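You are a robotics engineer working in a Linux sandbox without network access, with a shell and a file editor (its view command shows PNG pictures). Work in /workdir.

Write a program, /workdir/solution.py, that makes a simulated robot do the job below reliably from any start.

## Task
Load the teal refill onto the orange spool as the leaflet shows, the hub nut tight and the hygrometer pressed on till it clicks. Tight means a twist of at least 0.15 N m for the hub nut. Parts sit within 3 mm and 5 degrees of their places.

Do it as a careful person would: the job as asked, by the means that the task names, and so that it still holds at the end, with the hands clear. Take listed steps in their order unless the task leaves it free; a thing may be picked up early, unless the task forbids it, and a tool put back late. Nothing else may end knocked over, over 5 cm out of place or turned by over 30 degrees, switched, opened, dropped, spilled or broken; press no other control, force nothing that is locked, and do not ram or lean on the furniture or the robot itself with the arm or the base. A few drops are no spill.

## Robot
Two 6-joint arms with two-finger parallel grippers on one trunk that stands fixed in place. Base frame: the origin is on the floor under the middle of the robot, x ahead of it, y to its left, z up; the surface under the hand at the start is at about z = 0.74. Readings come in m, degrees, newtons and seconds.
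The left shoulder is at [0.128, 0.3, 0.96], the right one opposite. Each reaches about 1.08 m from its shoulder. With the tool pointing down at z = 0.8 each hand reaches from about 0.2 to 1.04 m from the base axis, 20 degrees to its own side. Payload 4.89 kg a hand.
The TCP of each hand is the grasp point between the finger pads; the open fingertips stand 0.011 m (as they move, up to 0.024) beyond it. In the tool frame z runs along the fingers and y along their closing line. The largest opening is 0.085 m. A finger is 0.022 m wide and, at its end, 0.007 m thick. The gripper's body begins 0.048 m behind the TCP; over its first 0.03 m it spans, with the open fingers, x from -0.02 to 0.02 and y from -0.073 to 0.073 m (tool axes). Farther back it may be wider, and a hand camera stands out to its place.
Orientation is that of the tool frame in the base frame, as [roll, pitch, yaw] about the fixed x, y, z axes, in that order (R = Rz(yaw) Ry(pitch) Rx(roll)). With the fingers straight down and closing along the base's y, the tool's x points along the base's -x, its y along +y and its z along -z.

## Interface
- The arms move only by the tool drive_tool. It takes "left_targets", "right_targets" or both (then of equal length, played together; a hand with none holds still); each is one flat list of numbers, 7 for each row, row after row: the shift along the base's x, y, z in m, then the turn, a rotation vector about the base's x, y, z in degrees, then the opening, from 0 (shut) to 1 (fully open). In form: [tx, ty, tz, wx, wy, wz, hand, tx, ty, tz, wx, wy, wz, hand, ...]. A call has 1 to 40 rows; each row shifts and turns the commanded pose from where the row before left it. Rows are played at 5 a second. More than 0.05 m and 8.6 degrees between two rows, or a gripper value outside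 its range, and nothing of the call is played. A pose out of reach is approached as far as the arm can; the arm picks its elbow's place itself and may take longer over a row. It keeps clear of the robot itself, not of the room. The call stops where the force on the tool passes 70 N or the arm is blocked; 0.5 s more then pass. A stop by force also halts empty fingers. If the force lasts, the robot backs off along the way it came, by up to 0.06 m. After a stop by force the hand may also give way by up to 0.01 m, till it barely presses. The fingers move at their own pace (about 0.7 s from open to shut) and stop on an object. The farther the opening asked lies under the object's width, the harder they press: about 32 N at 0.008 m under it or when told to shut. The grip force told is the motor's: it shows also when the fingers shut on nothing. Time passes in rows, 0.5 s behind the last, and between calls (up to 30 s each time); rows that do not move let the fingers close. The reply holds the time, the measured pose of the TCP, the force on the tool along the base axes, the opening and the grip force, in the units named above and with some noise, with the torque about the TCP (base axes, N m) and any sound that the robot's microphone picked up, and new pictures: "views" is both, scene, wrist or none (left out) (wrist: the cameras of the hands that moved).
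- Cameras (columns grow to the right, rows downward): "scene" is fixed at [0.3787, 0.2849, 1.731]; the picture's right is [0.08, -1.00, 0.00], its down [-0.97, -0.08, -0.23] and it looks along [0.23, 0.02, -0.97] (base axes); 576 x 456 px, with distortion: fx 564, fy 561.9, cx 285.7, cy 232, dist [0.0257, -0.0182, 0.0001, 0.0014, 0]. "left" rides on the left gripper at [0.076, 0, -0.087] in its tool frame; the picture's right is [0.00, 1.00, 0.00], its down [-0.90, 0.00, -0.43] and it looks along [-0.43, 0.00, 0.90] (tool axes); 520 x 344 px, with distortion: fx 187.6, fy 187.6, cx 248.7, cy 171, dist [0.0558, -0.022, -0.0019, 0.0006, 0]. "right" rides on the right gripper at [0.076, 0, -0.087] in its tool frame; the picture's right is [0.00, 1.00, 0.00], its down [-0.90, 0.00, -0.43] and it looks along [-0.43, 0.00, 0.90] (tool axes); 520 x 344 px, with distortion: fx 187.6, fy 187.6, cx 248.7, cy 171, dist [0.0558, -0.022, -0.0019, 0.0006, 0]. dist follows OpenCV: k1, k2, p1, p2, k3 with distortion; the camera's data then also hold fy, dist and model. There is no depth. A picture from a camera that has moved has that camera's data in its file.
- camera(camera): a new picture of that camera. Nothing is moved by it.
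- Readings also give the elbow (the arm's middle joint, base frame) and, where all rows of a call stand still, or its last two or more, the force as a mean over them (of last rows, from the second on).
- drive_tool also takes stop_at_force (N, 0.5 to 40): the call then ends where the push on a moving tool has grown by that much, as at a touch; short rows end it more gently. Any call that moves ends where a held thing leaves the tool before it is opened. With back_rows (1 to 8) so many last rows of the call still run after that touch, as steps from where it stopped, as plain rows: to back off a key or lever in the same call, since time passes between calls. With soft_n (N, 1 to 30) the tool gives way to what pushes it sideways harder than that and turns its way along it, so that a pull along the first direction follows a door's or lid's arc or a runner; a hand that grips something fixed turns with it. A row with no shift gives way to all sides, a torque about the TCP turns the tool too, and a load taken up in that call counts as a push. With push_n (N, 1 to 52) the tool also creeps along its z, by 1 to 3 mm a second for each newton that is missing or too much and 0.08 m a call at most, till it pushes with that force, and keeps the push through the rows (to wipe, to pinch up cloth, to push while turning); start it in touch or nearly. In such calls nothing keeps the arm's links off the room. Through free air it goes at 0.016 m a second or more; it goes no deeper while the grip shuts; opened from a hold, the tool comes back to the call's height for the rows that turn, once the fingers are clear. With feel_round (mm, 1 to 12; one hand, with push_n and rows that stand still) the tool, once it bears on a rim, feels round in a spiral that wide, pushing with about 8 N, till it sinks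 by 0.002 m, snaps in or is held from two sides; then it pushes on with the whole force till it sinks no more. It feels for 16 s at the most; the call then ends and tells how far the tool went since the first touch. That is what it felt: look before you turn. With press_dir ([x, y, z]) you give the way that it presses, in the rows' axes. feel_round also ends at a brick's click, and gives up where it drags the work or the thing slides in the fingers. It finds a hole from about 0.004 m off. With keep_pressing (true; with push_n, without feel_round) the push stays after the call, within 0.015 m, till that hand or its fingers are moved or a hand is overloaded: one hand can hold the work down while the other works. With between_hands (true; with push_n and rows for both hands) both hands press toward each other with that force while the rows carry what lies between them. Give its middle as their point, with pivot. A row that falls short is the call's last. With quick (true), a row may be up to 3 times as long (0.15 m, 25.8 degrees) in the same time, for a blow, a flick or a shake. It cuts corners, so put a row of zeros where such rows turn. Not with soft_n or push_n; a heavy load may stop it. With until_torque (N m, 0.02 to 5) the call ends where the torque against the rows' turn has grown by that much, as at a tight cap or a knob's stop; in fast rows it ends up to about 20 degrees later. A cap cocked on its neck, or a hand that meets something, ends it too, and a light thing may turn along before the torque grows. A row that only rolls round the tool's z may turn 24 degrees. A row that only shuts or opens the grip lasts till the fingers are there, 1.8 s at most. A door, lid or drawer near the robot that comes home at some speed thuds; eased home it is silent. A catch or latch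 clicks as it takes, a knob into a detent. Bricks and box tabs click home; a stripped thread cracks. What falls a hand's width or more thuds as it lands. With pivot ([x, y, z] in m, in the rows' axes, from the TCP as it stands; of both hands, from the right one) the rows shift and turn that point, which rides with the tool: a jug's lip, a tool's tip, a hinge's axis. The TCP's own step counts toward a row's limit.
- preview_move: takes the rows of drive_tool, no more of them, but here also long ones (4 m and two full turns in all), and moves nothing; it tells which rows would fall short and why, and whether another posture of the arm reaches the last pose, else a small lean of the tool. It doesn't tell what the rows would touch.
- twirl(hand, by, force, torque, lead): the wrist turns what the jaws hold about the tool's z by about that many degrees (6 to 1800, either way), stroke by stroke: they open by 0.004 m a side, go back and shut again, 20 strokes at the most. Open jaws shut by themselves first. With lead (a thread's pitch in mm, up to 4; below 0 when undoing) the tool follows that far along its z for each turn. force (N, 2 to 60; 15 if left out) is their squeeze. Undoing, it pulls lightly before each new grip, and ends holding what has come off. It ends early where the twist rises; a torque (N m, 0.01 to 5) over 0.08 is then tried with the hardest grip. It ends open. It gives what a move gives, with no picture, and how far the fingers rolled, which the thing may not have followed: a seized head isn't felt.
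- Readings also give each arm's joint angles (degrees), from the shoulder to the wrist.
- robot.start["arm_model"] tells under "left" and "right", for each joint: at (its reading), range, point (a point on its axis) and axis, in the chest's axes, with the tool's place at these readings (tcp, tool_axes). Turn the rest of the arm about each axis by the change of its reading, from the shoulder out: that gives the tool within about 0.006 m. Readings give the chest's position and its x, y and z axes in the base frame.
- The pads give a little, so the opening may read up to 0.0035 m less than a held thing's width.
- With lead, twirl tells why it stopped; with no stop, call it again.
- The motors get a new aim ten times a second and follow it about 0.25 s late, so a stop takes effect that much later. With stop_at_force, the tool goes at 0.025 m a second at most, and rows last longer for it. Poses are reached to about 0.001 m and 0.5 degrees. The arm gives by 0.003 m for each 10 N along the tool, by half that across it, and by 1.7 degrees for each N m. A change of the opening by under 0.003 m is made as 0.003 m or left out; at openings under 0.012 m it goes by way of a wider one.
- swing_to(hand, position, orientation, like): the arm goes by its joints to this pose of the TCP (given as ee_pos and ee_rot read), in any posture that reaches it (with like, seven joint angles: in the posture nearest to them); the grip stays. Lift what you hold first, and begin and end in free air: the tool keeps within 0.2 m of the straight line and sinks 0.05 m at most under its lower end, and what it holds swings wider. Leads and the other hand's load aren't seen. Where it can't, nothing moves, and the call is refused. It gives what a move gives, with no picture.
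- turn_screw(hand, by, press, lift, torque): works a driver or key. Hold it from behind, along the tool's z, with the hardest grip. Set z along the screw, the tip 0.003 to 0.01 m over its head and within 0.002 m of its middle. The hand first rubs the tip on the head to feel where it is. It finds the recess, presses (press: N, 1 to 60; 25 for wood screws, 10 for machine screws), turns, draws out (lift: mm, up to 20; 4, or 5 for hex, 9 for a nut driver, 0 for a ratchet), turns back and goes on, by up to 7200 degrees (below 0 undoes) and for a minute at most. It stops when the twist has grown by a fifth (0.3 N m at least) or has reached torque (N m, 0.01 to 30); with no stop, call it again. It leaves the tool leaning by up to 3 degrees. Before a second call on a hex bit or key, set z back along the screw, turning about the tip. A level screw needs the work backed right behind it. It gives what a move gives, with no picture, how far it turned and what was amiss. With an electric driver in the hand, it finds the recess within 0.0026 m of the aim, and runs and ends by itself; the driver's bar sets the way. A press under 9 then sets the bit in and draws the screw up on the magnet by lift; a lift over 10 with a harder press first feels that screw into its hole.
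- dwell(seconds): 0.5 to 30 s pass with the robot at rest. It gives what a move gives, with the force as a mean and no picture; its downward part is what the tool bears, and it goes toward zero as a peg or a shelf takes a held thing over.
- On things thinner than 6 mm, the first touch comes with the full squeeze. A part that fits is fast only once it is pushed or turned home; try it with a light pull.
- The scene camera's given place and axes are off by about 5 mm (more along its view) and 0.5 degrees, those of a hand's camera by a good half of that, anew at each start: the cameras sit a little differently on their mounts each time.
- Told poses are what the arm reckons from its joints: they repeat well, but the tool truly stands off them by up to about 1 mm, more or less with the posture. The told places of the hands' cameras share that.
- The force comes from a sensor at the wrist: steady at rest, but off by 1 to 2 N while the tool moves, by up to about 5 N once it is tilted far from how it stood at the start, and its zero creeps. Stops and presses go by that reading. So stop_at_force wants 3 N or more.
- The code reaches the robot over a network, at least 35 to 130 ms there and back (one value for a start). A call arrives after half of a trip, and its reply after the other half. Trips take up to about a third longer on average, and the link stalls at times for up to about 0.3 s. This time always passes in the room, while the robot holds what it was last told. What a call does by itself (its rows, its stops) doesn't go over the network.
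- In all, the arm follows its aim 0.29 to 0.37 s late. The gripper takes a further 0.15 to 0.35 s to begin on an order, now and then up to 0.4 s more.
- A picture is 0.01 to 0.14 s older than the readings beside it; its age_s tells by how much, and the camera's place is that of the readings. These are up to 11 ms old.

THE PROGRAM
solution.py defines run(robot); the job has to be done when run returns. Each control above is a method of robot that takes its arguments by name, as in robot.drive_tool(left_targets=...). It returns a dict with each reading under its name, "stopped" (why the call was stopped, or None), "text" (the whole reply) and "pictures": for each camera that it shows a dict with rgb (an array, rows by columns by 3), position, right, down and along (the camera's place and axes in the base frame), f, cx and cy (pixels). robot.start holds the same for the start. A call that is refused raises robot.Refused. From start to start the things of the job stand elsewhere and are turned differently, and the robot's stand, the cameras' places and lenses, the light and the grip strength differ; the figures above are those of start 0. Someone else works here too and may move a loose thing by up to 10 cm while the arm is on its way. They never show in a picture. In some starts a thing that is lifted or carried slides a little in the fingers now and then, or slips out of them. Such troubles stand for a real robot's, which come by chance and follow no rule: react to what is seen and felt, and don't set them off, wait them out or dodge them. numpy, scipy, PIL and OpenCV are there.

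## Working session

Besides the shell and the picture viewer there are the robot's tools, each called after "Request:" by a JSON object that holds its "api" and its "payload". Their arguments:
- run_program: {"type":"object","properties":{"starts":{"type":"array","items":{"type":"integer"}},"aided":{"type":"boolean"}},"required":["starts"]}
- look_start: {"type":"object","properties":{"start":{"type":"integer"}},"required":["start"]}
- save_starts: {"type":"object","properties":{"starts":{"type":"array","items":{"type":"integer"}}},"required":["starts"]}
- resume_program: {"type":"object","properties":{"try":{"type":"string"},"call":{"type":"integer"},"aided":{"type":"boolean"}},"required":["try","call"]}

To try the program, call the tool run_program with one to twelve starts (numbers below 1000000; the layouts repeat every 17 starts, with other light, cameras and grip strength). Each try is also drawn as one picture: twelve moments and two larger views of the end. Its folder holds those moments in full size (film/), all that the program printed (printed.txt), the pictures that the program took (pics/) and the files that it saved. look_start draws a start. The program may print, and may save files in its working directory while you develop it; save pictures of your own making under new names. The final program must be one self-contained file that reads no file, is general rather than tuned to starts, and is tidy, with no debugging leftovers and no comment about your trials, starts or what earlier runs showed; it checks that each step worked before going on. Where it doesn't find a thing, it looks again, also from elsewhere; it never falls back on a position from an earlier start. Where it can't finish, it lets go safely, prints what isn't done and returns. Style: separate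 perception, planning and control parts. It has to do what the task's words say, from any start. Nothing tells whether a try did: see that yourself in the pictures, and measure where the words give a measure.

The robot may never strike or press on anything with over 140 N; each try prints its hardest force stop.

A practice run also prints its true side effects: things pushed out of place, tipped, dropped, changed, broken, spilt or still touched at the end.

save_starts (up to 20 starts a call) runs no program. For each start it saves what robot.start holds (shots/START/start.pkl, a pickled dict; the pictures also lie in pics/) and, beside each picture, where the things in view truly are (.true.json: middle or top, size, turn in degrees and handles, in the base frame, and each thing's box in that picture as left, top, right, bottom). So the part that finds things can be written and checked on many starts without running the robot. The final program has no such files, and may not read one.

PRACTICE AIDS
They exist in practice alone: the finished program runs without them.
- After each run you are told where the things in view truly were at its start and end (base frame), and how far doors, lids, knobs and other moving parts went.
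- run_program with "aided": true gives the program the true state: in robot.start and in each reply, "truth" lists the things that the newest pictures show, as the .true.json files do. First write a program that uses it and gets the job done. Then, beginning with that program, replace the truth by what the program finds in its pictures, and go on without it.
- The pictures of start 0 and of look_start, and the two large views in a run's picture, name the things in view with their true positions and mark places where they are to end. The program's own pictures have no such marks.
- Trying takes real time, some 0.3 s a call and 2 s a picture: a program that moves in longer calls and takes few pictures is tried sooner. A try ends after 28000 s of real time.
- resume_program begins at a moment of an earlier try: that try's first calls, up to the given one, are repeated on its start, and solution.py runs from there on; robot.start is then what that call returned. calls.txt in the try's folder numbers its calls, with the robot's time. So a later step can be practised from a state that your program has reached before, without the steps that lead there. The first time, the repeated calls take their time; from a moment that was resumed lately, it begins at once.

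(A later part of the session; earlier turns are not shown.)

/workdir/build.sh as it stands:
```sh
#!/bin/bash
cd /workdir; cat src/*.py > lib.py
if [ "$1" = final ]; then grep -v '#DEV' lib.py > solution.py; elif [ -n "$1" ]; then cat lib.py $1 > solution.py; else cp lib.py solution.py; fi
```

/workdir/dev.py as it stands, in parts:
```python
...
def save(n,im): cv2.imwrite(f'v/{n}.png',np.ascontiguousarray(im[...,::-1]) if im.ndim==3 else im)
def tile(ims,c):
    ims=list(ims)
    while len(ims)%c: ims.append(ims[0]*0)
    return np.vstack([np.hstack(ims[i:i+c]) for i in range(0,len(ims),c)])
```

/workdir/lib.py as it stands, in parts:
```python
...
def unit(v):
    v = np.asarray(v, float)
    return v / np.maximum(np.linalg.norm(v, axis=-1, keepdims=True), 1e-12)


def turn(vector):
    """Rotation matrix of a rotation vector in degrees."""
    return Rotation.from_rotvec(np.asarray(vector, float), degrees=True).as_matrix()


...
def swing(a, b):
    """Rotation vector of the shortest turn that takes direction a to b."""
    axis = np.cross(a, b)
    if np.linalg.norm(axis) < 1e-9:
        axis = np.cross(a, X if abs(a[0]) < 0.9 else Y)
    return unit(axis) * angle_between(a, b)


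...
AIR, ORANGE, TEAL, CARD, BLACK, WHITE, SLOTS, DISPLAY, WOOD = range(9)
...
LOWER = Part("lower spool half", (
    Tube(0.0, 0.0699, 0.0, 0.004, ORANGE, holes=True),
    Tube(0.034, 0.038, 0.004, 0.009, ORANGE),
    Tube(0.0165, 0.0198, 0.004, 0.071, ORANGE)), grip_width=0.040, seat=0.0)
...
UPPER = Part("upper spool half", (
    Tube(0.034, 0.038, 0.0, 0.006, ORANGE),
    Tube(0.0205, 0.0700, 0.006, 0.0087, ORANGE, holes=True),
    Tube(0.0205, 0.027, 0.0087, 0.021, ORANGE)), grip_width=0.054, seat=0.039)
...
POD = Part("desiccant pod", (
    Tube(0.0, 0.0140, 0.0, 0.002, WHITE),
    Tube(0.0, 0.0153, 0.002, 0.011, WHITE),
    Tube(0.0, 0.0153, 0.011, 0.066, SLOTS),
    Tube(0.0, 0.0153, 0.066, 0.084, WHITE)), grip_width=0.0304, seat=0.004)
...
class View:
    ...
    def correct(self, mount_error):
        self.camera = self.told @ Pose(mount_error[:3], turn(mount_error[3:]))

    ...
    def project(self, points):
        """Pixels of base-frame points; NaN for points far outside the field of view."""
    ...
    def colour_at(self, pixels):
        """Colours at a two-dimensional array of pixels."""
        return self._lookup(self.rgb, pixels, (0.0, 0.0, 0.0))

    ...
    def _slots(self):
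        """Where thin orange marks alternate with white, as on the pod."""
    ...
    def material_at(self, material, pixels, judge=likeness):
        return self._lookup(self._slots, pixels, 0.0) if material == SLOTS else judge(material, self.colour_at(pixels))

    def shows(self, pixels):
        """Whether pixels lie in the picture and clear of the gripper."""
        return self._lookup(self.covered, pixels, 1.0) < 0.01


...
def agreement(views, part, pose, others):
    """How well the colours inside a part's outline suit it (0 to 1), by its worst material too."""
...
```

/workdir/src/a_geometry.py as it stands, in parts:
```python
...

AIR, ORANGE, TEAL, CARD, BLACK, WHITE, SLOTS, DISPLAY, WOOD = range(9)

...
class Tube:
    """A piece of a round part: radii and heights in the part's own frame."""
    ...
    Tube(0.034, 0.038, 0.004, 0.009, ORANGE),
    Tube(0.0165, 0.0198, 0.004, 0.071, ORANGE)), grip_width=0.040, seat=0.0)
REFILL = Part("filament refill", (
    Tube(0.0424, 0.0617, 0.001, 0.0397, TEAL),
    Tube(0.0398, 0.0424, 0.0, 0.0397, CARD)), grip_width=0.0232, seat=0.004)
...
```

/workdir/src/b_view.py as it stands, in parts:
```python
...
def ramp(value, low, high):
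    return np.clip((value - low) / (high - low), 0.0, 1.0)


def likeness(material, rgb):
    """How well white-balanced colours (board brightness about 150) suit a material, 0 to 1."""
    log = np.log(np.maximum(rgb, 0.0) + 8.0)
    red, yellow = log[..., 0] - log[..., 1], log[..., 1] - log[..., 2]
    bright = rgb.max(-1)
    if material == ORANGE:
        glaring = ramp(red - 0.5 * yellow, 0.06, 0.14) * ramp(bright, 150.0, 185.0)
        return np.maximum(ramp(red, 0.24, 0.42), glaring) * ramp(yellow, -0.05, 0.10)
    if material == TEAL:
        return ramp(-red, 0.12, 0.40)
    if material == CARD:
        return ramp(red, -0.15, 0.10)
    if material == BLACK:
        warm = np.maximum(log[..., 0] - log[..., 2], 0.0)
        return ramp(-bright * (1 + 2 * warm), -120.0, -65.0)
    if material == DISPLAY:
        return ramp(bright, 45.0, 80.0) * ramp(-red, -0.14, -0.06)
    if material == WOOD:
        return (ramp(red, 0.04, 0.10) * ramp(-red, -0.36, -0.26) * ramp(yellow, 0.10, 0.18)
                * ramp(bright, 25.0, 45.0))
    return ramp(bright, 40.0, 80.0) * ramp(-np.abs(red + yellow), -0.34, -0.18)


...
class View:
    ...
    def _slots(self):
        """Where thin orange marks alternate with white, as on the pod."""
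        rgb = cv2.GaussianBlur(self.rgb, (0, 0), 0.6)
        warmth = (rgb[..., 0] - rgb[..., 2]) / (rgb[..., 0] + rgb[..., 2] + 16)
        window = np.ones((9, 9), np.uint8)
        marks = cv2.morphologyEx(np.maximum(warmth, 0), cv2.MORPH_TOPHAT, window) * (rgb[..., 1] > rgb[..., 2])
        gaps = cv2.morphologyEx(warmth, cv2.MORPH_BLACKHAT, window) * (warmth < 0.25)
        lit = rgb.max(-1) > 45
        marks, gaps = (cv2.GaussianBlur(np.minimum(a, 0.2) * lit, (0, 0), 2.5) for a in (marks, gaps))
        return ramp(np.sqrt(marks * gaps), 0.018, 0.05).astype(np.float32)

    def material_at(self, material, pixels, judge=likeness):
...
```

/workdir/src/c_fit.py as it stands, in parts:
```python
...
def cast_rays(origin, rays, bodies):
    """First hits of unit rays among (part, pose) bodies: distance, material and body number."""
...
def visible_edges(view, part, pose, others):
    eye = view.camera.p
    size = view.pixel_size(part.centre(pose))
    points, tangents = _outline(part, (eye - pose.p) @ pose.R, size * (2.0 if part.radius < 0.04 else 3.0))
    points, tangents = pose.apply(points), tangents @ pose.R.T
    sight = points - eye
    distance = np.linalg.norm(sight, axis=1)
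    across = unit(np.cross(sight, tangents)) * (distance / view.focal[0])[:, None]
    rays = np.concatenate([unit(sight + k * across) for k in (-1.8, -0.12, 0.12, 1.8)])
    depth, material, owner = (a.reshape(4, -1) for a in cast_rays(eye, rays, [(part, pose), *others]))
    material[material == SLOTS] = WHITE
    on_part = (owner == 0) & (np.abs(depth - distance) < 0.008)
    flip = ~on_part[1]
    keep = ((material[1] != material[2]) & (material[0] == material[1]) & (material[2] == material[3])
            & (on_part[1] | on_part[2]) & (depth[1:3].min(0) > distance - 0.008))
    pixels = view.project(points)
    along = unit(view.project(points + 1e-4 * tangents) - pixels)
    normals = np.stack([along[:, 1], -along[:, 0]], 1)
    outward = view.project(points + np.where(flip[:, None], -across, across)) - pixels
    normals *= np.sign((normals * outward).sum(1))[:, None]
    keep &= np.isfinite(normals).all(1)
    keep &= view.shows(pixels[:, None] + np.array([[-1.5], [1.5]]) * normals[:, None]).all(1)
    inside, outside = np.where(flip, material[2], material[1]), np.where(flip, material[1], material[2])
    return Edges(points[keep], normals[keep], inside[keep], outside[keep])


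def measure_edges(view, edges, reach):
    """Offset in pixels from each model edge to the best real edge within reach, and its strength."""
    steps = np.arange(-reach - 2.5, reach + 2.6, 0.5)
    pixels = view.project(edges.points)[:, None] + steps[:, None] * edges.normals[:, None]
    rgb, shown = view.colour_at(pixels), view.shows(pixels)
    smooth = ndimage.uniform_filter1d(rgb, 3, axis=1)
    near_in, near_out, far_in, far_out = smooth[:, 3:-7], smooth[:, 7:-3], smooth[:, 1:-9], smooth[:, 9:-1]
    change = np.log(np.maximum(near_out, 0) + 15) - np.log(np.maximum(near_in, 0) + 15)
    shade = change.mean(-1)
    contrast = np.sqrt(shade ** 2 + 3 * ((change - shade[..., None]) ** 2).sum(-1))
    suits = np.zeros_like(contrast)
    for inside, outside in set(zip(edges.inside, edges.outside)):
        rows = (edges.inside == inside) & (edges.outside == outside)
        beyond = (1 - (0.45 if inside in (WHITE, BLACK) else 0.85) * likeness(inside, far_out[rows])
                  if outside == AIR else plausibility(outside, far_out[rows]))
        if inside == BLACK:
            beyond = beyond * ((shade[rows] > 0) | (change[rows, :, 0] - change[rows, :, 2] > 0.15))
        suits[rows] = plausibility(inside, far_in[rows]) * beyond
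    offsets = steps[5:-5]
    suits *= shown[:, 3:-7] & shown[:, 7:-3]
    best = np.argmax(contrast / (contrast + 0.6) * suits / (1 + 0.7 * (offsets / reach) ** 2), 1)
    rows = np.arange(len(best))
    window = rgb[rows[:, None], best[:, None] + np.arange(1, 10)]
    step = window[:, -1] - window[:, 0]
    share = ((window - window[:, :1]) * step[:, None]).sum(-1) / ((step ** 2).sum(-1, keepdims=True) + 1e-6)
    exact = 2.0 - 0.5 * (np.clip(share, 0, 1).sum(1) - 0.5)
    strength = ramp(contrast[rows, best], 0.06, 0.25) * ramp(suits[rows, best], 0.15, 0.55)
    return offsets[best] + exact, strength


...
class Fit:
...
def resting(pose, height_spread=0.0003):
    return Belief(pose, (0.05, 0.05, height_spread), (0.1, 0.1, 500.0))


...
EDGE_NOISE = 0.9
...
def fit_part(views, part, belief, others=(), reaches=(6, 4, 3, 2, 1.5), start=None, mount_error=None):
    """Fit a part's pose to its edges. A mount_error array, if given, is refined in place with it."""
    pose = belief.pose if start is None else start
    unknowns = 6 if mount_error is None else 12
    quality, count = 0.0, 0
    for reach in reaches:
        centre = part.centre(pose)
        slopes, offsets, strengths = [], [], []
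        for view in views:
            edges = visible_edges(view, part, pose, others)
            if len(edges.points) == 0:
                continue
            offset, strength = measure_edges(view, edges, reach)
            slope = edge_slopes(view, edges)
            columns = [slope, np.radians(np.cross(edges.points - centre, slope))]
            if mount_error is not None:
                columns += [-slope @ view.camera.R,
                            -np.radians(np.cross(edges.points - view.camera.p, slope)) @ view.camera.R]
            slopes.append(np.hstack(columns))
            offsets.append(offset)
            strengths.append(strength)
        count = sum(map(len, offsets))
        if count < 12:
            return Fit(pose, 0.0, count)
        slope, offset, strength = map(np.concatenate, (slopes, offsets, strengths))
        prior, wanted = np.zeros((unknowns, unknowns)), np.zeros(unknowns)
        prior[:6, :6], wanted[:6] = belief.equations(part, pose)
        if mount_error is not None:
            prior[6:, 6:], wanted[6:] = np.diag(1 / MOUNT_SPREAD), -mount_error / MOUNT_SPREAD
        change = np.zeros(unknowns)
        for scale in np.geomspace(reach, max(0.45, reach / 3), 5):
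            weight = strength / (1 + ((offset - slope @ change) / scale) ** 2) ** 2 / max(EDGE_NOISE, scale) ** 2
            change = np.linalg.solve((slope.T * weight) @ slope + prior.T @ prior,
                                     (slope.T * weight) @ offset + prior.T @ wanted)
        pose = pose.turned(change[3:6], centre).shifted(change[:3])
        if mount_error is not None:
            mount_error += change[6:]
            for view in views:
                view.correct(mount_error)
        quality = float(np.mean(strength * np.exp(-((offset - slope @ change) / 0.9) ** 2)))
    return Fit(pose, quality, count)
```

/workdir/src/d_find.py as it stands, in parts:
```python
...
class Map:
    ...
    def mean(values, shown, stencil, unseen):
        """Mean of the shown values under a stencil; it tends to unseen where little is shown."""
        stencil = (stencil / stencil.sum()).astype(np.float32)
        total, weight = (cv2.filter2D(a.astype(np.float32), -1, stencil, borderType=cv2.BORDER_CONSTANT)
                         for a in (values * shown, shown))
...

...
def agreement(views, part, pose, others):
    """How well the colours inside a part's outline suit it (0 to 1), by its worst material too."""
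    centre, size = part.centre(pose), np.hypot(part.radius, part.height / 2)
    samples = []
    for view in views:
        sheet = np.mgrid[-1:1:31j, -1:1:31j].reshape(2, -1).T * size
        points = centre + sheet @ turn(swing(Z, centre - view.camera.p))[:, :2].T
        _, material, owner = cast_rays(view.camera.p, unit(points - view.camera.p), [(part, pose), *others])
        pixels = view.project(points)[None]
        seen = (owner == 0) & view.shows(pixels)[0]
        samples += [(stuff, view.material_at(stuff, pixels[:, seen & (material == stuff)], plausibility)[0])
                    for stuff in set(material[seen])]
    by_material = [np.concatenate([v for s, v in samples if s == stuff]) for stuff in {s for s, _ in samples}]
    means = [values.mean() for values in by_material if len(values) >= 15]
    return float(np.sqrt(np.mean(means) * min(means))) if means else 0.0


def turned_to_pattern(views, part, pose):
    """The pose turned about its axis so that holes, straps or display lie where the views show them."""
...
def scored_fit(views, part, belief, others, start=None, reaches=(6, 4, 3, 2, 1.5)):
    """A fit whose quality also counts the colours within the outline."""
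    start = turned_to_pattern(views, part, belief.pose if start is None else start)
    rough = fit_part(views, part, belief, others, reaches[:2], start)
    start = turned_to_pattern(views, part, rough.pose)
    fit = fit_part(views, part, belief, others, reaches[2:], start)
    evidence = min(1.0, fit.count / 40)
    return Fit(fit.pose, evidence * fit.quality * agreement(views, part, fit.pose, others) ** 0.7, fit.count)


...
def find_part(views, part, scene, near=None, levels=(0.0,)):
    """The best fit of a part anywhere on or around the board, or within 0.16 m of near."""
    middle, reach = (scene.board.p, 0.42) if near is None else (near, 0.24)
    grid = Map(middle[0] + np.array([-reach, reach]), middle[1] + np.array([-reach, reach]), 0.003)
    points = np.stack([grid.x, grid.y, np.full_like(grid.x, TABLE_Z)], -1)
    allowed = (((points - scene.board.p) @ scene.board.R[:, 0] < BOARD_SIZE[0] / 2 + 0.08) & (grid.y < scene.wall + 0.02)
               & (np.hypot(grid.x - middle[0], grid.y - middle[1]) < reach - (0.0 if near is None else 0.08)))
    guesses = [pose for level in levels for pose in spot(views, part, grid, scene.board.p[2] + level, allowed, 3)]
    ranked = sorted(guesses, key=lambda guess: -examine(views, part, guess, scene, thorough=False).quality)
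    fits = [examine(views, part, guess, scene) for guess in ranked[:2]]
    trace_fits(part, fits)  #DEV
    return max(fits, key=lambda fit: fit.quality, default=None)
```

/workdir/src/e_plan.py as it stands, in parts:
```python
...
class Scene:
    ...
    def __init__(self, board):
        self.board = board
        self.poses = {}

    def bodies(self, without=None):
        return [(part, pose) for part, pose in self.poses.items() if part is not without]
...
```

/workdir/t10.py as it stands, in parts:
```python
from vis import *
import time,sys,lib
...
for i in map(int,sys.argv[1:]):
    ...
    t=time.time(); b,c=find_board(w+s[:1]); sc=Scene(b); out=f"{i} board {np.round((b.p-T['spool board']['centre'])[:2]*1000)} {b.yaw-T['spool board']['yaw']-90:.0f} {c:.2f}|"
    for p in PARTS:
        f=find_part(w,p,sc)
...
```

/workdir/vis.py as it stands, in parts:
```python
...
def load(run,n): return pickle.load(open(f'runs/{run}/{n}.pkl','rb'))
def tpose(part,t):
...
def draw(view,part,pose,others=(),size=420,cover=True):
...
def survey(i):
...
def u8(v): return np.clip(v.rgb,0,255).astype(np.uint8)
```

View /workdir/v/a.png

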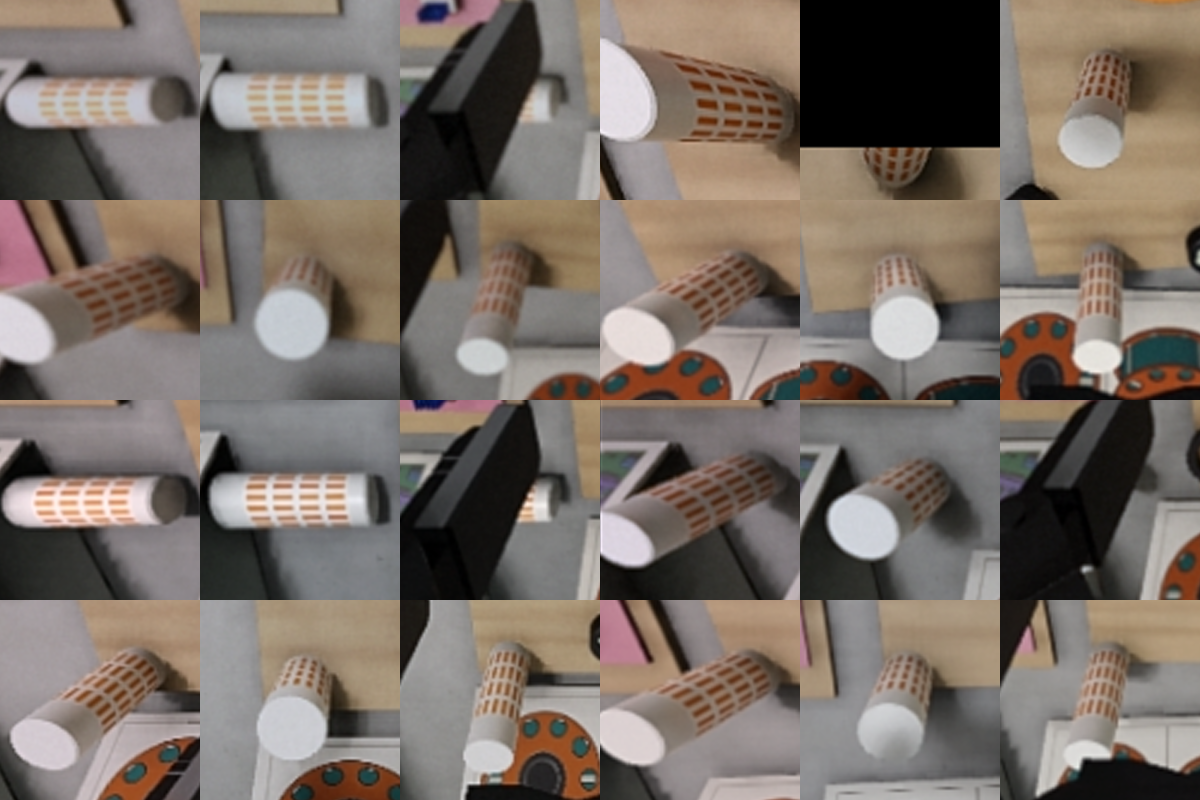

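```bash
cd /workdir; python - <<'E'
import re
def sub(f,a,b):
    s=open(f).read(); assert s.count(a)==1,(f,a,s.count(a)); open(f,'w').write(s.replace(a,b))
sub('src/a_geometry.py','AIR, ORANGE, TEAL, CARD, BLACK, WHITE, SLOTS, DISPLAY, WOOD = range(9)','AIR, ORANGE, HOLLOW, TEAL, CARD, BLACK, WHITE, SLOTS, DISPLAY, WOOD = range(10)')
sub('src/a_geometry.py','''    Tube(0.0165, 0.0198, 0.004, 0.071, ORANGE)), grip''','''    Tube(0.0, 0.0165, 0.004, 0.0708, HOLLOW),
    Tube(0.0165, 0.0198, 0.004, 0.071, ORANGE)), grip''')
sub('src/b_view.py','''    if material == TEAL:
''','''    if material == HOLLOW:
        return ramp(-bright, -150.0, -100.0) * ramp(red - 0.3 * yellow, 0.0, 0.15)
    if material == SLOTS:
        return ramp(bright, 40.0, 80.0) * ramp(red, -0.12, -0.04)
    if material == TEAL:
''')
sub('src/b_view.py','''        return ramp(np.sqrt(marks * gaps), 0.018, 0.05).astype(np.float32)
''','''        log = np.log(cv2.GaussianBlur(self.rgb, (0, 0), 2.0) + 8.0)
        red, yellow = log[..., 0] - log[..., 1], log[..., 1] - log[..., 2]
        salmon = ramp(red, 0.03, 0.09) * ramp(-red, -0.50, -0.38) * ramp(red - 0.7 * yellow, -0.02, 0.03)
        return (salmon * ramp(np.sqrt(marks * gaps), 0.008, 0.028)).astype(np.float32)
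''')
sub('src/c_fit.py','''    material[material == SLOTS] = WHITE
''','''    look = np.where(material == SLOTS, WHITE, material)
''')
sub('src/c_fit.py','''keep = ((material[1] != material[2]) & (material[0] == material[1]) & (material[2] == material[3])''','''keep = ((look[1] != look[2]) & (look[0] == look[1]) & (look[2] == look[3])''')
sub('src/c_fit.py','''        beyond = (1 - (0.45 if inside in (WHITE, BLACK) else 0.85) * likeness(inside, far_out[rows])
''','''        beyond = (1 - (0.45 if inside in (WHITE, SLOTS, BLACK) else 0.85) * likeness(inside, far_out[rows])
''')
sub('src/c_fit.py','''        slopes, offsets, strengths = [], [], []
''','''        slopes, offsets, strengths, shares = [], [], [], []
''')
sub('src/c_fit.py','''            strengths.append(strength)
''','''            strengths.append(strength)
            shares.append(np.where(edges.inside == SLOTS, 0.25, 1.0))
''')
sub('src/c_fit.py','''        slope, offset, strength = map(np.concatenate, (slopes, offsets, strengths))
''','''        slope, offset, strength, share = map(np.concatenate, (slopes, offsets, strengths, shares))
''')
sub('src/c_fit.py','''            weight = strength / (1 + ((offset - slope @ change) / scale) ** 2) ** 2 / max(EDGE_NOISE, scale) ** 2
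''','''            weight = share * strength / (1 + ((offset - slope @ change) / scale) ** 2) ** 2 / max(EDGE_NOISE, scale) ** 2
''')
sub('src/c_fit.py','''        quality = float(np.mean(strength * np.exp(-((offset - slope @ change) / 0.9) ** 2)))
''','''        quality = float(np.average(strength * np.exp(-((offset - slope @ change) / 0.9) ** 2), weights=share))
''')
sub('src/d_find.py','''    evidence = min(1.0, fit.count / 40)
    return Fit(fit.pose, evidence''','''    pose = turned_to_pattern(views, part, fit.pose) if part is REFILL else fit.pose
    evidence = min(1.0, fit.count / 40)
    return Fit(pose, evidence''')
E
./build.sh; export OMP_NUM_THREADS=1 OPENBLAS_NUM_THREADS=1; (python t10.py 17 18 19 20 21 22 23 24 25 > v/o1 &  python t10.py 26 27 28 29 30 31 32 33 > v/o2; wait); cat v/o1 v/o2
```

```text
17 board [1. 0.] 0 0.70| low 0.77/0.62 297.0 | fil 0.58/0.04 0.8 t5/6 | upp 0.89/0.56 0.6 | hub 0.74/0.17 0.1 | des 0.21/0.15 353.9 t90/90 ax[ 0.1 -1.  -0. ] | hyg 0.78/0.20 0.2 | 34
18 board [0. 0.] 1 0.72| low 0.70/0.62 0.2 | fil 0.61/0.03 0.3 | upp 0.86/0.83 0.7 | hub 0.77/0.03 0.1 | des 0.41/0.26 0.0 | hyg 0.79/0.19 0.4 | 35
19 board [0. 0.] 0 0.72| low 0.63/0.61 0.4 | fil 0.62/0.05 0.3 | upp 0.84/0.82 0.6 | hub 0.81/0.24 0.1 | des 0.38/0.31 0.3 | hyg 0.84/0.26 0.4 y-2 t27/27 | 38
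20 board [1. 1.] 0 0.63| low 0.75/0.70 340.8 y-15 | fil 0.59/0.05 0.4 | upp 0.95/0.71 0.6 | hub 0.76/0.14 0.5 | des 0.47/0.33 0.5 | hyg 0.78/0.28 0.2 | 39
21 board [-1.  1.] 0 0.63| low 0.74/0.64 295.7 y-11 | fil 0.56/0.02 0.5 | upp 0.89/0.66 0.6 | hub 0.72/0.19 0.2 | des 0.47/0.28 0.6 | hyg 0.80/0.14 0.2 | 39
22 board [0. 1.] 0 0.69| low 0.71/0.63 0.6 | fil 0.51/0.13 0.7 | upp 0.86/0.80 276.0 | hub 0.77/0.16 0.3 | des 0.41/0.27 0.4 | hyg 0.72/0.22 0.5 | 38
23 board [ 0. -1.] 0 0.68| low 0.74/0.44 0.7 | fil 0.45/0.06 0.6 | upp 0.89/0.85 0.7 | hub 0.71/0.18 0.6 | des 0.59/0.30 0.8 | hyg 0.87/0.16 0.2 | 35
24 board [-1. -1.] 0 0.70| low 0.70/0.67 274.8 | fil 0.60/0.03 0.3 | upp 0.91/0.67 0.6 | hub 0.81/0.14 0.3 | des 0.49/0.27 0.8 | hyg 0.82/0.20 0.3 | 32
25 board [0. 0.] 1 0.70| low 0.70/0.65 0.3 | fil 0.61/0.15 0.6 | upp 0.88/0.87 0.7 | hub 0.84/0.23 0.5 | des 0.60/0.15 2.4 t90/88 ax[ 0. -1.  0.] | hyg 0.81/0.21 0.3 | 28
26 board [ 0. -2.] 0 0.68| low 0.73/0.60 0.6 | fil 0.52/0.02 0.9 | upp 0.90/0.89 0.7 | hub 0.77/0.19 0.6 | des 0.49/0.28 0.4 | hyg 0.85/0.28 0.4 | 35
27 board [1. 1.] 0 0.73| low 0.72/0.72 298.6 y12 | fil 0.60/0.03 0.3 | upp 0.90/0.69 0.5 | hub 0.82/0.23 0.1 | des 0.58/0.27 0.4 | hyg 0.84/0.24 0.2 | 36
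28 board [0. 1.] 0 0.69| low 0.73/0.52 0.6 | fil 0.56/0.01 0.3 | upp 0.90/0.89 0.5 | hub 0.82/0.15 0.2 | des 0.58/0.26 0.3 | hyg 0.87/0.26 0.1 | 39
29 board [1. 1.] 0 0.64| low 0.66/0.63 304.0 y-14 t1/0 | fil 0.59/0.02 0.5 | upp 0.78/0.57 0.9 | hub 0.78/0.18 0.4 | des 0.57/0.20 0.1 | hyg 0.86/0.18 0.3 | 40
30 board [-1.  1.] 0 0.67| low 0.79/0.66 272.4 y16 | fil 0.57/0.04 0.3 | upp 0.88/0.67 0.6 | hub 0.81/0.23 0.2 | des 0.50/0.27 0.8 | hyg 0.83/0.32 0.2 | 38
31 board [-1.  1.] 0 0.64| low 0.59/0.45 1.7 t6/6 | fil 0.64/0.05 0.4 | upp 0.90/0.77 0.7 | hub 0.69/0.28 0.5 | des 0.42/0.21 0.7 | hyg 0.76/0.17 0.5 | 40
32 board [-2.  0.] 0 0.68| low 0.63/0.58 0.6 | fil 0.61/0.05 0.4 | upp 0.81/0.78 0.7 | hub 0.72/0.29 0.2 | des 0.36/0.22 0.2 | hyg 0.72/0.17 0.1 | 35
33 board [-2.  0.] 0 0.64| low 0.68/0.60 0.5 | fil 0.60/0.04 0.3 | upp 0.89/0.77 0.7 | hub 0.81/0.29 0.1 | des 0.43/0.30 0.2 | hyg 0.82/0.15 0.1 | 31
```

```bash
cd /workdir; cat > t14.py <<'E'
from vis import *
M=pickle.load(open('v/mounts.pkl','rb'))
ims=[]
for i in (17,22,30):
    w,s,T=survey(i)
    for p in (LOWER,UPPER):
      t=T[p.name]
      for v in w:
        v.correct(M[i])
        c=v.project(np.array(t['centre']))
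        if not np.isfinite(c).all(): c=np.zeros(2)
        k=1.2; Mx=np.array([[k,0,75-k*c[0]],[0,k,85-k*c[1]]])
        ims.append(cv2.warpAffine(u8(v),Mx,(150,170),flags=cv2.INTER_CUBIC))
save('a',tile(ims,8))
E
python t14.py
```

```text
(no output)
```

View /workdir/v/a.png

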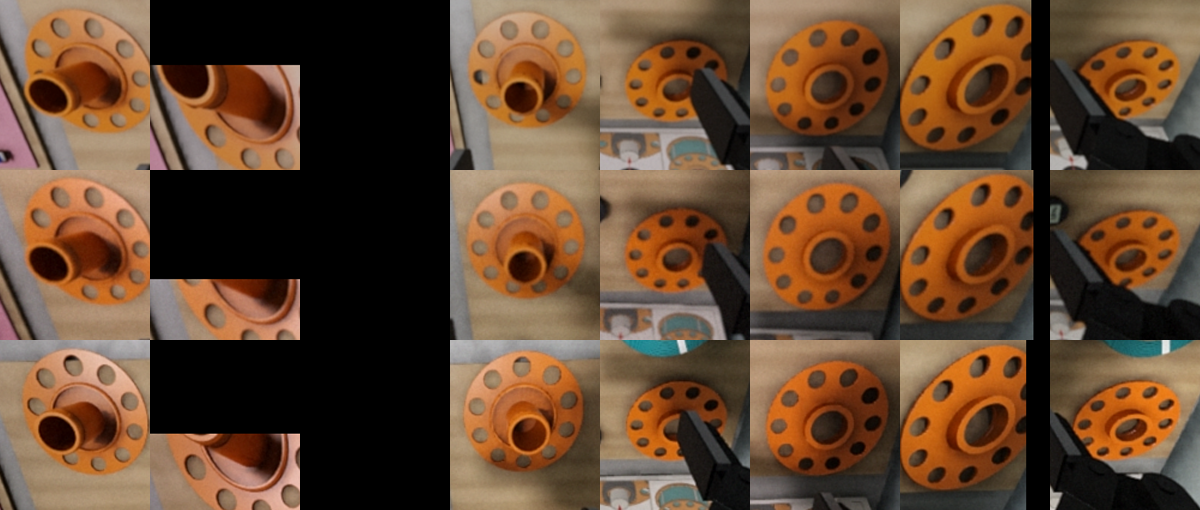

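```bash
cd /workdir; cat > t14.py <<'E'
from vis import *
M=pickle.load(open('v/mounts.pkl','rb'))
for i in (17,22,30):
    w,s,T=survey(i)
    for v in w: v.correct(M[i])
    for q in (LOWER,UPPER):
        pose=tpose(q,T[q.name]); part=LOWER
        centre, size = part.centre(pose), np.hypot(part.radius, part.height / 2)
        for view in w:
            sheet = np.mgrid[-1:1:31j, -1:1:31j].reshape(2, -1).T * size
            points = centre + sheet @ turn(swing(Z, centre - view.camera.p))[:, :2].T
            _, material, owner = cast_rays(view.camera.p, unit(points - view.camera.p), [(part, pose)])
            pixels = view.project(points)[None]
            seen = (owner == 0) & view.shows(pixels)[0]
            k=seen&(material==HOLLOW)
            if k.sum(): print(i,q.name,k.sum(),view.colour_at(pixels[:,k])[0].mean(0).round(),view.material_at(HOLLOW,pixels[:,k]).mean().round(2))
E
python t14.py
```

```text
17 lower spool half 27 [58. 21.  6.] 0.91
17 lower spool half 18 [52. 18.  8.] 0.9
17 lower spool half 37 [69. 26.  5.] 0.93
17 upper spool half 2 [119. 101.  89.] 0.26
17 upper spool half 33 [78. 35. 12.] 0.97
17 upper spool half 1 [95. 58. 30.] 1.0
22 lower spool half 30 [59. 22.  7.] 0.87
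22 lower spool half 40 [73. 28.  6.] 0.88
22 upper spool half 13 [131.  82.  51.] 0.4
22 upper spool half 36 [96. 43. 14.] 0.8
22 upper spool half 1 [99. 64. 37.] 1.0
22 upper spool half 3 [107.  91.  71.] 0.25
30 lower spool half 33 [49. 17.  6.] 0.91
30 lower spool half 40 [94. 36.  7.] 0.8
30 upper spool half 33 [75. 32. 12.] 0.95
```

```bash
cd /workdir; cat > ed.py <<'E'
def sub(f,a,b):
    f='/workdir/src/'+f; s=open(f).read(); assert s.count(a)==1,(f,a,s.count(a)); open(f,'w').write(s.replace(a,b))
E
python - <<'E'
from ed import *
sub('d_find.py','''    """How well the colours inside a part's outline suit it (0 to 1), by its worst material too."""
    centre, size = part.centre(pose), np.hypot(part.radius, part.height / 2)
''','''    """How well the colours inside a part's outline suit it (0 to 1), by its worst material or its bore too."""
    centre, size = part.centre(pose), np.hypot(part.radius, part.height / 2)
    bore = min(tube.inner for tube in part.tubes)
''')
sub('d_find.py','''        seen = (owner == 0) & view.shows(pixels)[0]
''','''        shown = view.shows(pixels)[0]
        seen, through = shown & (owner == 0), shown & (owner < 0) & (np.linalg.norm(sheet, axis=1) < 0.85 * bore)
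        if through.any():
            samples.append((AIR, 1 - view.material_at(part.tubes[0].material, pixels[:, through])[0]))
''')
E
sed -i 's/for p in PARTS:/for p in (UPPER,LOWER,REFILL,NUT,HYGROMETER,POD):/' t10.py
./build.sh; export OMP_NUM_THREADS=1 OPENBLAS_NUM_THREADS=1; (python t10.py 17 18 19 20 21 22 23 24 25 > v/o1 &  python t10.py 26 27 28 29 30 31 32 33 > v/o2; wait); cat v/o1 v/o2
```

```text
17 board [1. 0.] 0 0.70| upp 0.66/0.07 0.6 | low 0.75/0.62 297.0 | fil 0.59/0.04 0.8 t5/6 | hub 0.78/0.12 0.1 | hyg 0.78/0.19 0.2 | des 0.21/0.15 353.9 t90/90 ax[ 0.1 -1.  -0. ] | 27
18 board [0. 0.] 1 0.72| upp 0.64/0.04 0.7 | low 0.70/0.60 0.2 | fil 0.62/0.03 0.3 | hub 0.79/0.00 0.1 | hyg 0.79/0.19 0.4 | des 0.41/0.26 0.0 | 25
19 board [0. 0.] 0 0.72| upp 0.68/0.11 0.6 | low 0.63/0.57 0.4 | fil 0.62/0.06 0.3 | hub 0.83/0.09 0.1 | hyg 0.84/0.26 0.4 y-2 t27/27 | des 0.38/0.31 0.3 | 31
20 board [1. 1.] 0 0.63| upp 0.53/0.14 0.5 | low 0.70/0.67 0.6 | fil 0.59/0.06 0.4 | hub 0.78/0.03 0.5 | hyg 0.78/0.28 0.2 | des 0.47/0.33 0.5 | 32
21 board [-1.  1.] 0 0.63| upp 0.61/0.08 0.6 | low 0.70/0.64 295.7 y-11 | fil 0.57/0.02 0.5 | hub 0.75/0.06 0.2 | hyg 0.80/0.14 0.2 | des 0.47/0.28 0.6 | 32
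22 board [0. 1.] 0 0.69| upp 0.58/0.07 0.8 | low 0.71/0.61 0.6 | fil 0.52/0.13 0.7 | hub 0.79/0.00 0.3 | hyg 0.72/0.22 0.5 | des 0.41/0.27 0.4 | 34
23 board [ 0. -1.] 0 0.68| upp 0.75/0.11 0.7 | low 0.74/0.45 0.7 | fil 0.46/0.06 0.6 | hub 0.73/0.00 0.6 | hyg 0.87/0.16 0.2 | des 0.59/0.30 0.8 | 31
24 board [-1. -1.] 0 0.70| upp 0.64/0.08 0.6 | low 0.68/0.67 274.8 | fil 0.61/0.03 0.3 | hub 0.83/0.03 0.3 | hyg 0.82/0.20 0.3 | des 0.49/0.27 0.8 | 28
25 board [0. 0.] 1 0.70| upp 0.70/0.02 0.7 | low 0.70/0.64 0.3 | fil 0.62/0.15 0.6 | hub 0.84/0.00 0.5 | hyg 0.81/0.21 0.3 | des 0.60/0.15 2.4 t90/88 ax[ 0. -1.  0.] | 28
26 board [ 0. -2.] 0 0.68| upp 0.68/0.02 0.7 | low 0.73/0.58 0.6 | fil 0.53/0.02 0.9 | hub 0.79/0.01 0.6 | hyg 0.85/0.28 0.4 | des 0.49/0.28 0.4 | 27
27 board [1. 1.] 0 0.73| upp 0.61/0.13 0.5 | low 0.72/0.70 0.5 | fil 0.61/0.04 0.3 | hub 0.84/0.08 0.1 | hyg 0.84/0.24 0.2 | des 0.58/0.27 0.4 | 26
28 board [0. 1.] 0 0.69| upp 0.70/0.13 0.5 | low 0.73/0.51 0.6 | fil 0.57/0.02 0.3 | hub 0.83/0.00 0.2 | hyg 0.87/0.26 0.1 | des 0.58/0.26 0.3 | 30
29 board [1. 1.] 0 0.64| upp 0.71/0.11 0.7 | low 0.66/0.63 303.6 y-14 | fil 0.60/0.03 0.5 | hub 0.80/0.08 0.4 | hyg 0.86/0.18 0.3 | des 0.57/0.20 0.1 | 32
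30 board [-1.  1.] 0 0.67| upp 0.67/0.02 0.6 | low 0.77/0.66 272.5 y16 | fil 0.58/0.05 0.3 | hub 0.83/0.09 0.2 | hyg 0.83/0.32 0.2 | des 0.50/0.27 0.8 | 30
31 board [-1.  1.] 0 0.64| upp 0.73/0.13 0.7 | low 0.59/0.45 1.7 t6/6 | fil 0.65/0.05 0.4 | hub 0.72/0.20 0.5 | hyg 0.76/0.25 0.5 | des 0.42/0.21 0.7 | 30
32 board [-2.  0.] 0 0.68| upp 0.61/0.09 0.7 | low 0.63/0.56 0.6 | fil 0.61/0.05 0.4 | hub 0.76/0.03 0.2 | hyg 0.72/0.17 0.1 | des 0.36/0.22 0.2 | 32
33 board [-2.  0.] 0 0.64| upp 0.72/0.02 0.7 | low 0.68/0.60 0.5 | fil 0.61/0.05 0.3 | hub 0.84/0.04 0.1 | hyg 0.82/0.15 0.1 | des 0.43/0.30 0.2 | 27
```

```bash
cd /workdir; cat > t14.py <<'E'
from vis import *
M=pickle.load(open('v/mounts.pkl','rb'))
ims=[]
for i in (17,19,32,20):
    w,s,T=survey(i)
    for v in w[1:3]:
        v.correct(M[i])
        c=v.project(np.array(T[POD.name]['centre']))
        log = np.log(cv2.GaussianBlur(v.rgb, (0, 0), 2.0) + 8.0)
        if np.isfinite(c).all() and 0<c[1]<343:
            l=log[int(c[1]),int(c[0])]; print(i,np.exp(l).round(),round(l[0]-l[1],2),round(l[1]-l[2],2),v._slots[int(c[1]),int(c[0])])
        im=u8(v).copy(); im[...,2]=np.maximum(im[...,2]*0.6,v._slots*255); ims.append(im[::-1,::-1])
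save('a',tile(ims,3))
E
python t14.py
```

```text
17 [200. 188. 177.] 0.06 0.06 0.36553165
17 [200. 196. 183.] 0.02 0.07 0.0
19 [128.  98.  78.] 0.26 0.23 1.0
32 [129. 100.  82.] 0.25 0.2 1.0
32 [202. 211. 220.] -0.04 -0.04 0.0
20 [113.  84.  66.] 0.3 0.24 1.0
20 [200. 205. 210.] -0.03 -0.02 0.0
```

View /workdir/v/a.png

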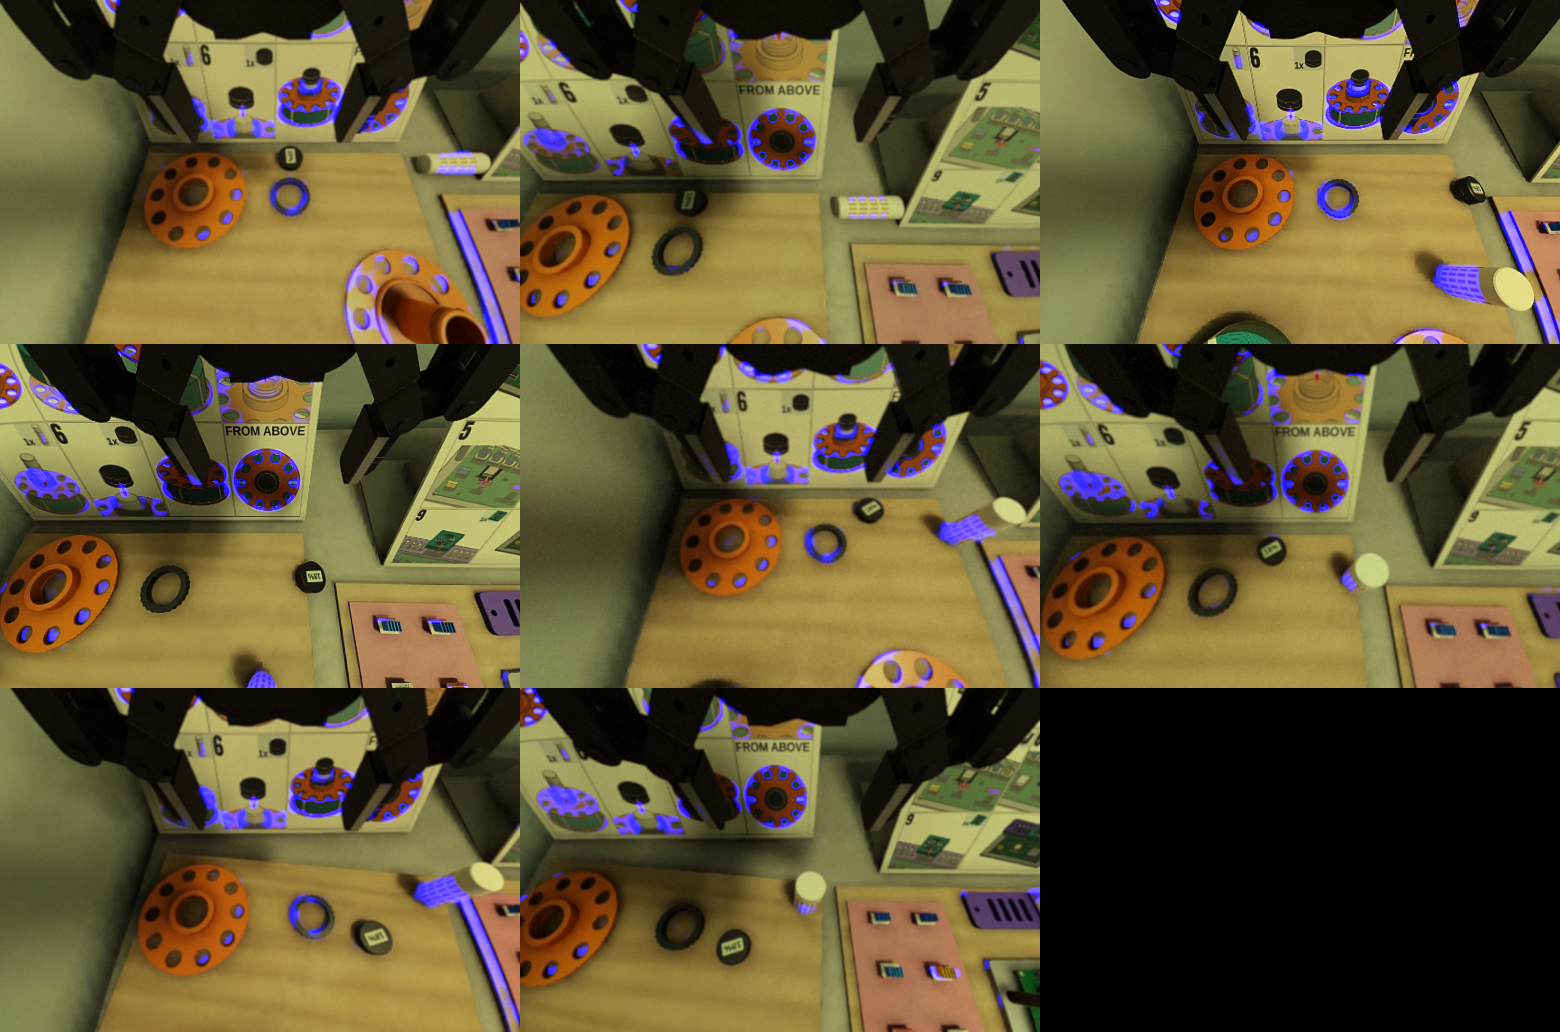

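```bash
cd /workdir; python - <<'E'
from ed import *
sub('b_view.py','''        log = np.log(cv2.GaussianBlur(self.rgb, (0, 0), 2.0) + 8.0)
        red, yellow = log[..., 0] - log[..., 1], log[..., 1] - log[..., 2]
        salmon = ramp(red, 0.03, 0.09) * ramp(-red, -0.50, -0.38) * ramp(red - 0.7 * yellow, -0.02, 0.03)
        return (salmon * ramp(np.sqrt(marks * gaps), 0.008, 0.028)).astype(np.float32)
''','''        mixed = cv2.GaussianBlur(self.rgb, (0, 0), 2.0)
        red, yellow = np.moveaxis(-np.diff(np.log(mixed + 8.0)), -1, 0)
        salmon = ramp(red, 0.03, 0.09) * ramp(-red, -0.50, -0.38) * ramp(red - 0.7 * yellow, -0.02, 0.03)
        bleached = ramp(mixed.min(-1), 130.0, 160.0)
        strength = ramp(np.sqrt(marks * gaps), 0.008, 0.028) * ramp(mixed.max(-1), 55.0, 85.0)
        return (np.maximum(salmon, bleached) * strength).astype(np.float32)
''')
sub('d_find.py','''    guesses = [pose for level''','''    if part is LOWER and UPPER in scene.poses and not scene.mounted:
        allowed &= np.linalg.norm(points - scene.poses[UPPER].p, axis=-1) > UPPER.radius
    guesses = [pose for level''')
sub('e_plan.py','''        self.poses = {}
''','''        self.poses = {}
        self.mounted = []
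''')
E
./build.sh; export OMP_NUM_THREADS=1 OPENBLAS_NUM_THREADS=1; (python t10.py 17 18 19 20 21 22 23 24 25 > v/o1 &  python t10.py 26 27 28 29 30 31 32 33 > v/o2; wait); cat v/o1 v/o2 | cut -d'|' -f1,3,7,8
```

```text
17 board [1. 0.] 0 0.70| low 0.62/0.05 0.5 | des 0.53/0.20 0.8 t90/90 ax[ 0. -1. -0.] | 34
18 board [0. 0.] 1 0.72| low 0.70/0.00 0.2 | des 0.41/0.26 0.0 | 36
19 board [0. 0.] 0 0.72| low 0.63/0.04 0.4 | des 0.38/0.30 0.3 | 32
20 board [1. 1.] 0 0.63| low 0.70/0.02 0.6 | des 0.47/0.32 0.5 | 33
21 board [-1.  1.] 0 0.63| low 0.64/0.02 0.7 | des 0.47/0.28 0.6 | 38
22 board [0. 1.] 0 0.69| low 0.71/0.06 0.6 | des 0.41/0.25 0.4 | 42
23 board [ 0. -1.] 0 0.68| low 0.74/0.07 0.7 | des 0.59/0.28 0.8 | 38
24 board [-1. -1.] 0 0.70| low 0.67/0.08 0.8 | des 0.45/0.16 0.8 | 38
25 board [0. 0.] 1 0.70| low 0.70/0.04 0.3 | des 0.60/0.17 2.4 t90/88 ax[ 0. -1.  0.] | 35
26 board [ 0. -2.] 0 0.68| low 0.73/0.00 0.6 | des 0.49/0.27 0.4 | 37
27 board [1. 1.] 0 0.73| low 0.72/0.05 0.5 | des 0.55/0.25 0.4 | 35
28 board [0. 1.] 0 0.69| low 0.73/0.00 0.6 | des 0.57/0.25 0.3 | 32
29 board [1. 1.] 0 0.64| low 0.63/0.06 0.5 | des 0.57/0.20 0.1 | 32
30 board [-1.  1.] 0 0.67| low 0.66/0.02 0.5 | des 0.49/0.26 0.8 | 35
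31 board [-1.  1.] 0 0.64| low 0.59/0.00 1.7 t6/6 | des 0.42/0.21 0.7 | 39
32 board [-2.  0.] 0 0.68| low 0.63/0.04 0.6 | des 0.36/0.21 0.2 | 39
33 board [-2.  0.] 0 0.64| low 0.68/0.04 0.5 | des 0.43/0.29 0.2 | 38
```

```bash
cd /workdir; cat > t14.py <<'E'
from vis import *
M=pickle.load(open('v/mounts.pkl','rb'))
ims=[]
for i in (19,32,18):
    w,s,T=survey(i)
    P=tpose(POD,T[POD.name])
    for v in w: v.correct(M[i])
    f=fit_part(w,POD,resting(P),[],(3,2,1.5)); print(i,f.quality,f.count,agreement(w,POD,f.pose,[]))
    for v in w:
        ims.append(draw(v,POD,f.pose,size=300) if np.isfinite(v.project(P.p)).all() else np.zeros((300,300,3),np.uint8))
save('a',tile(ims,4))
E
python t14.py
```

```text
19 0.4491165262520021 323 0.8054613471031189
32 0.4310517305471299 258 0.8009434342384338
18 0.4260451667897735 269 0.8952708840370178
```

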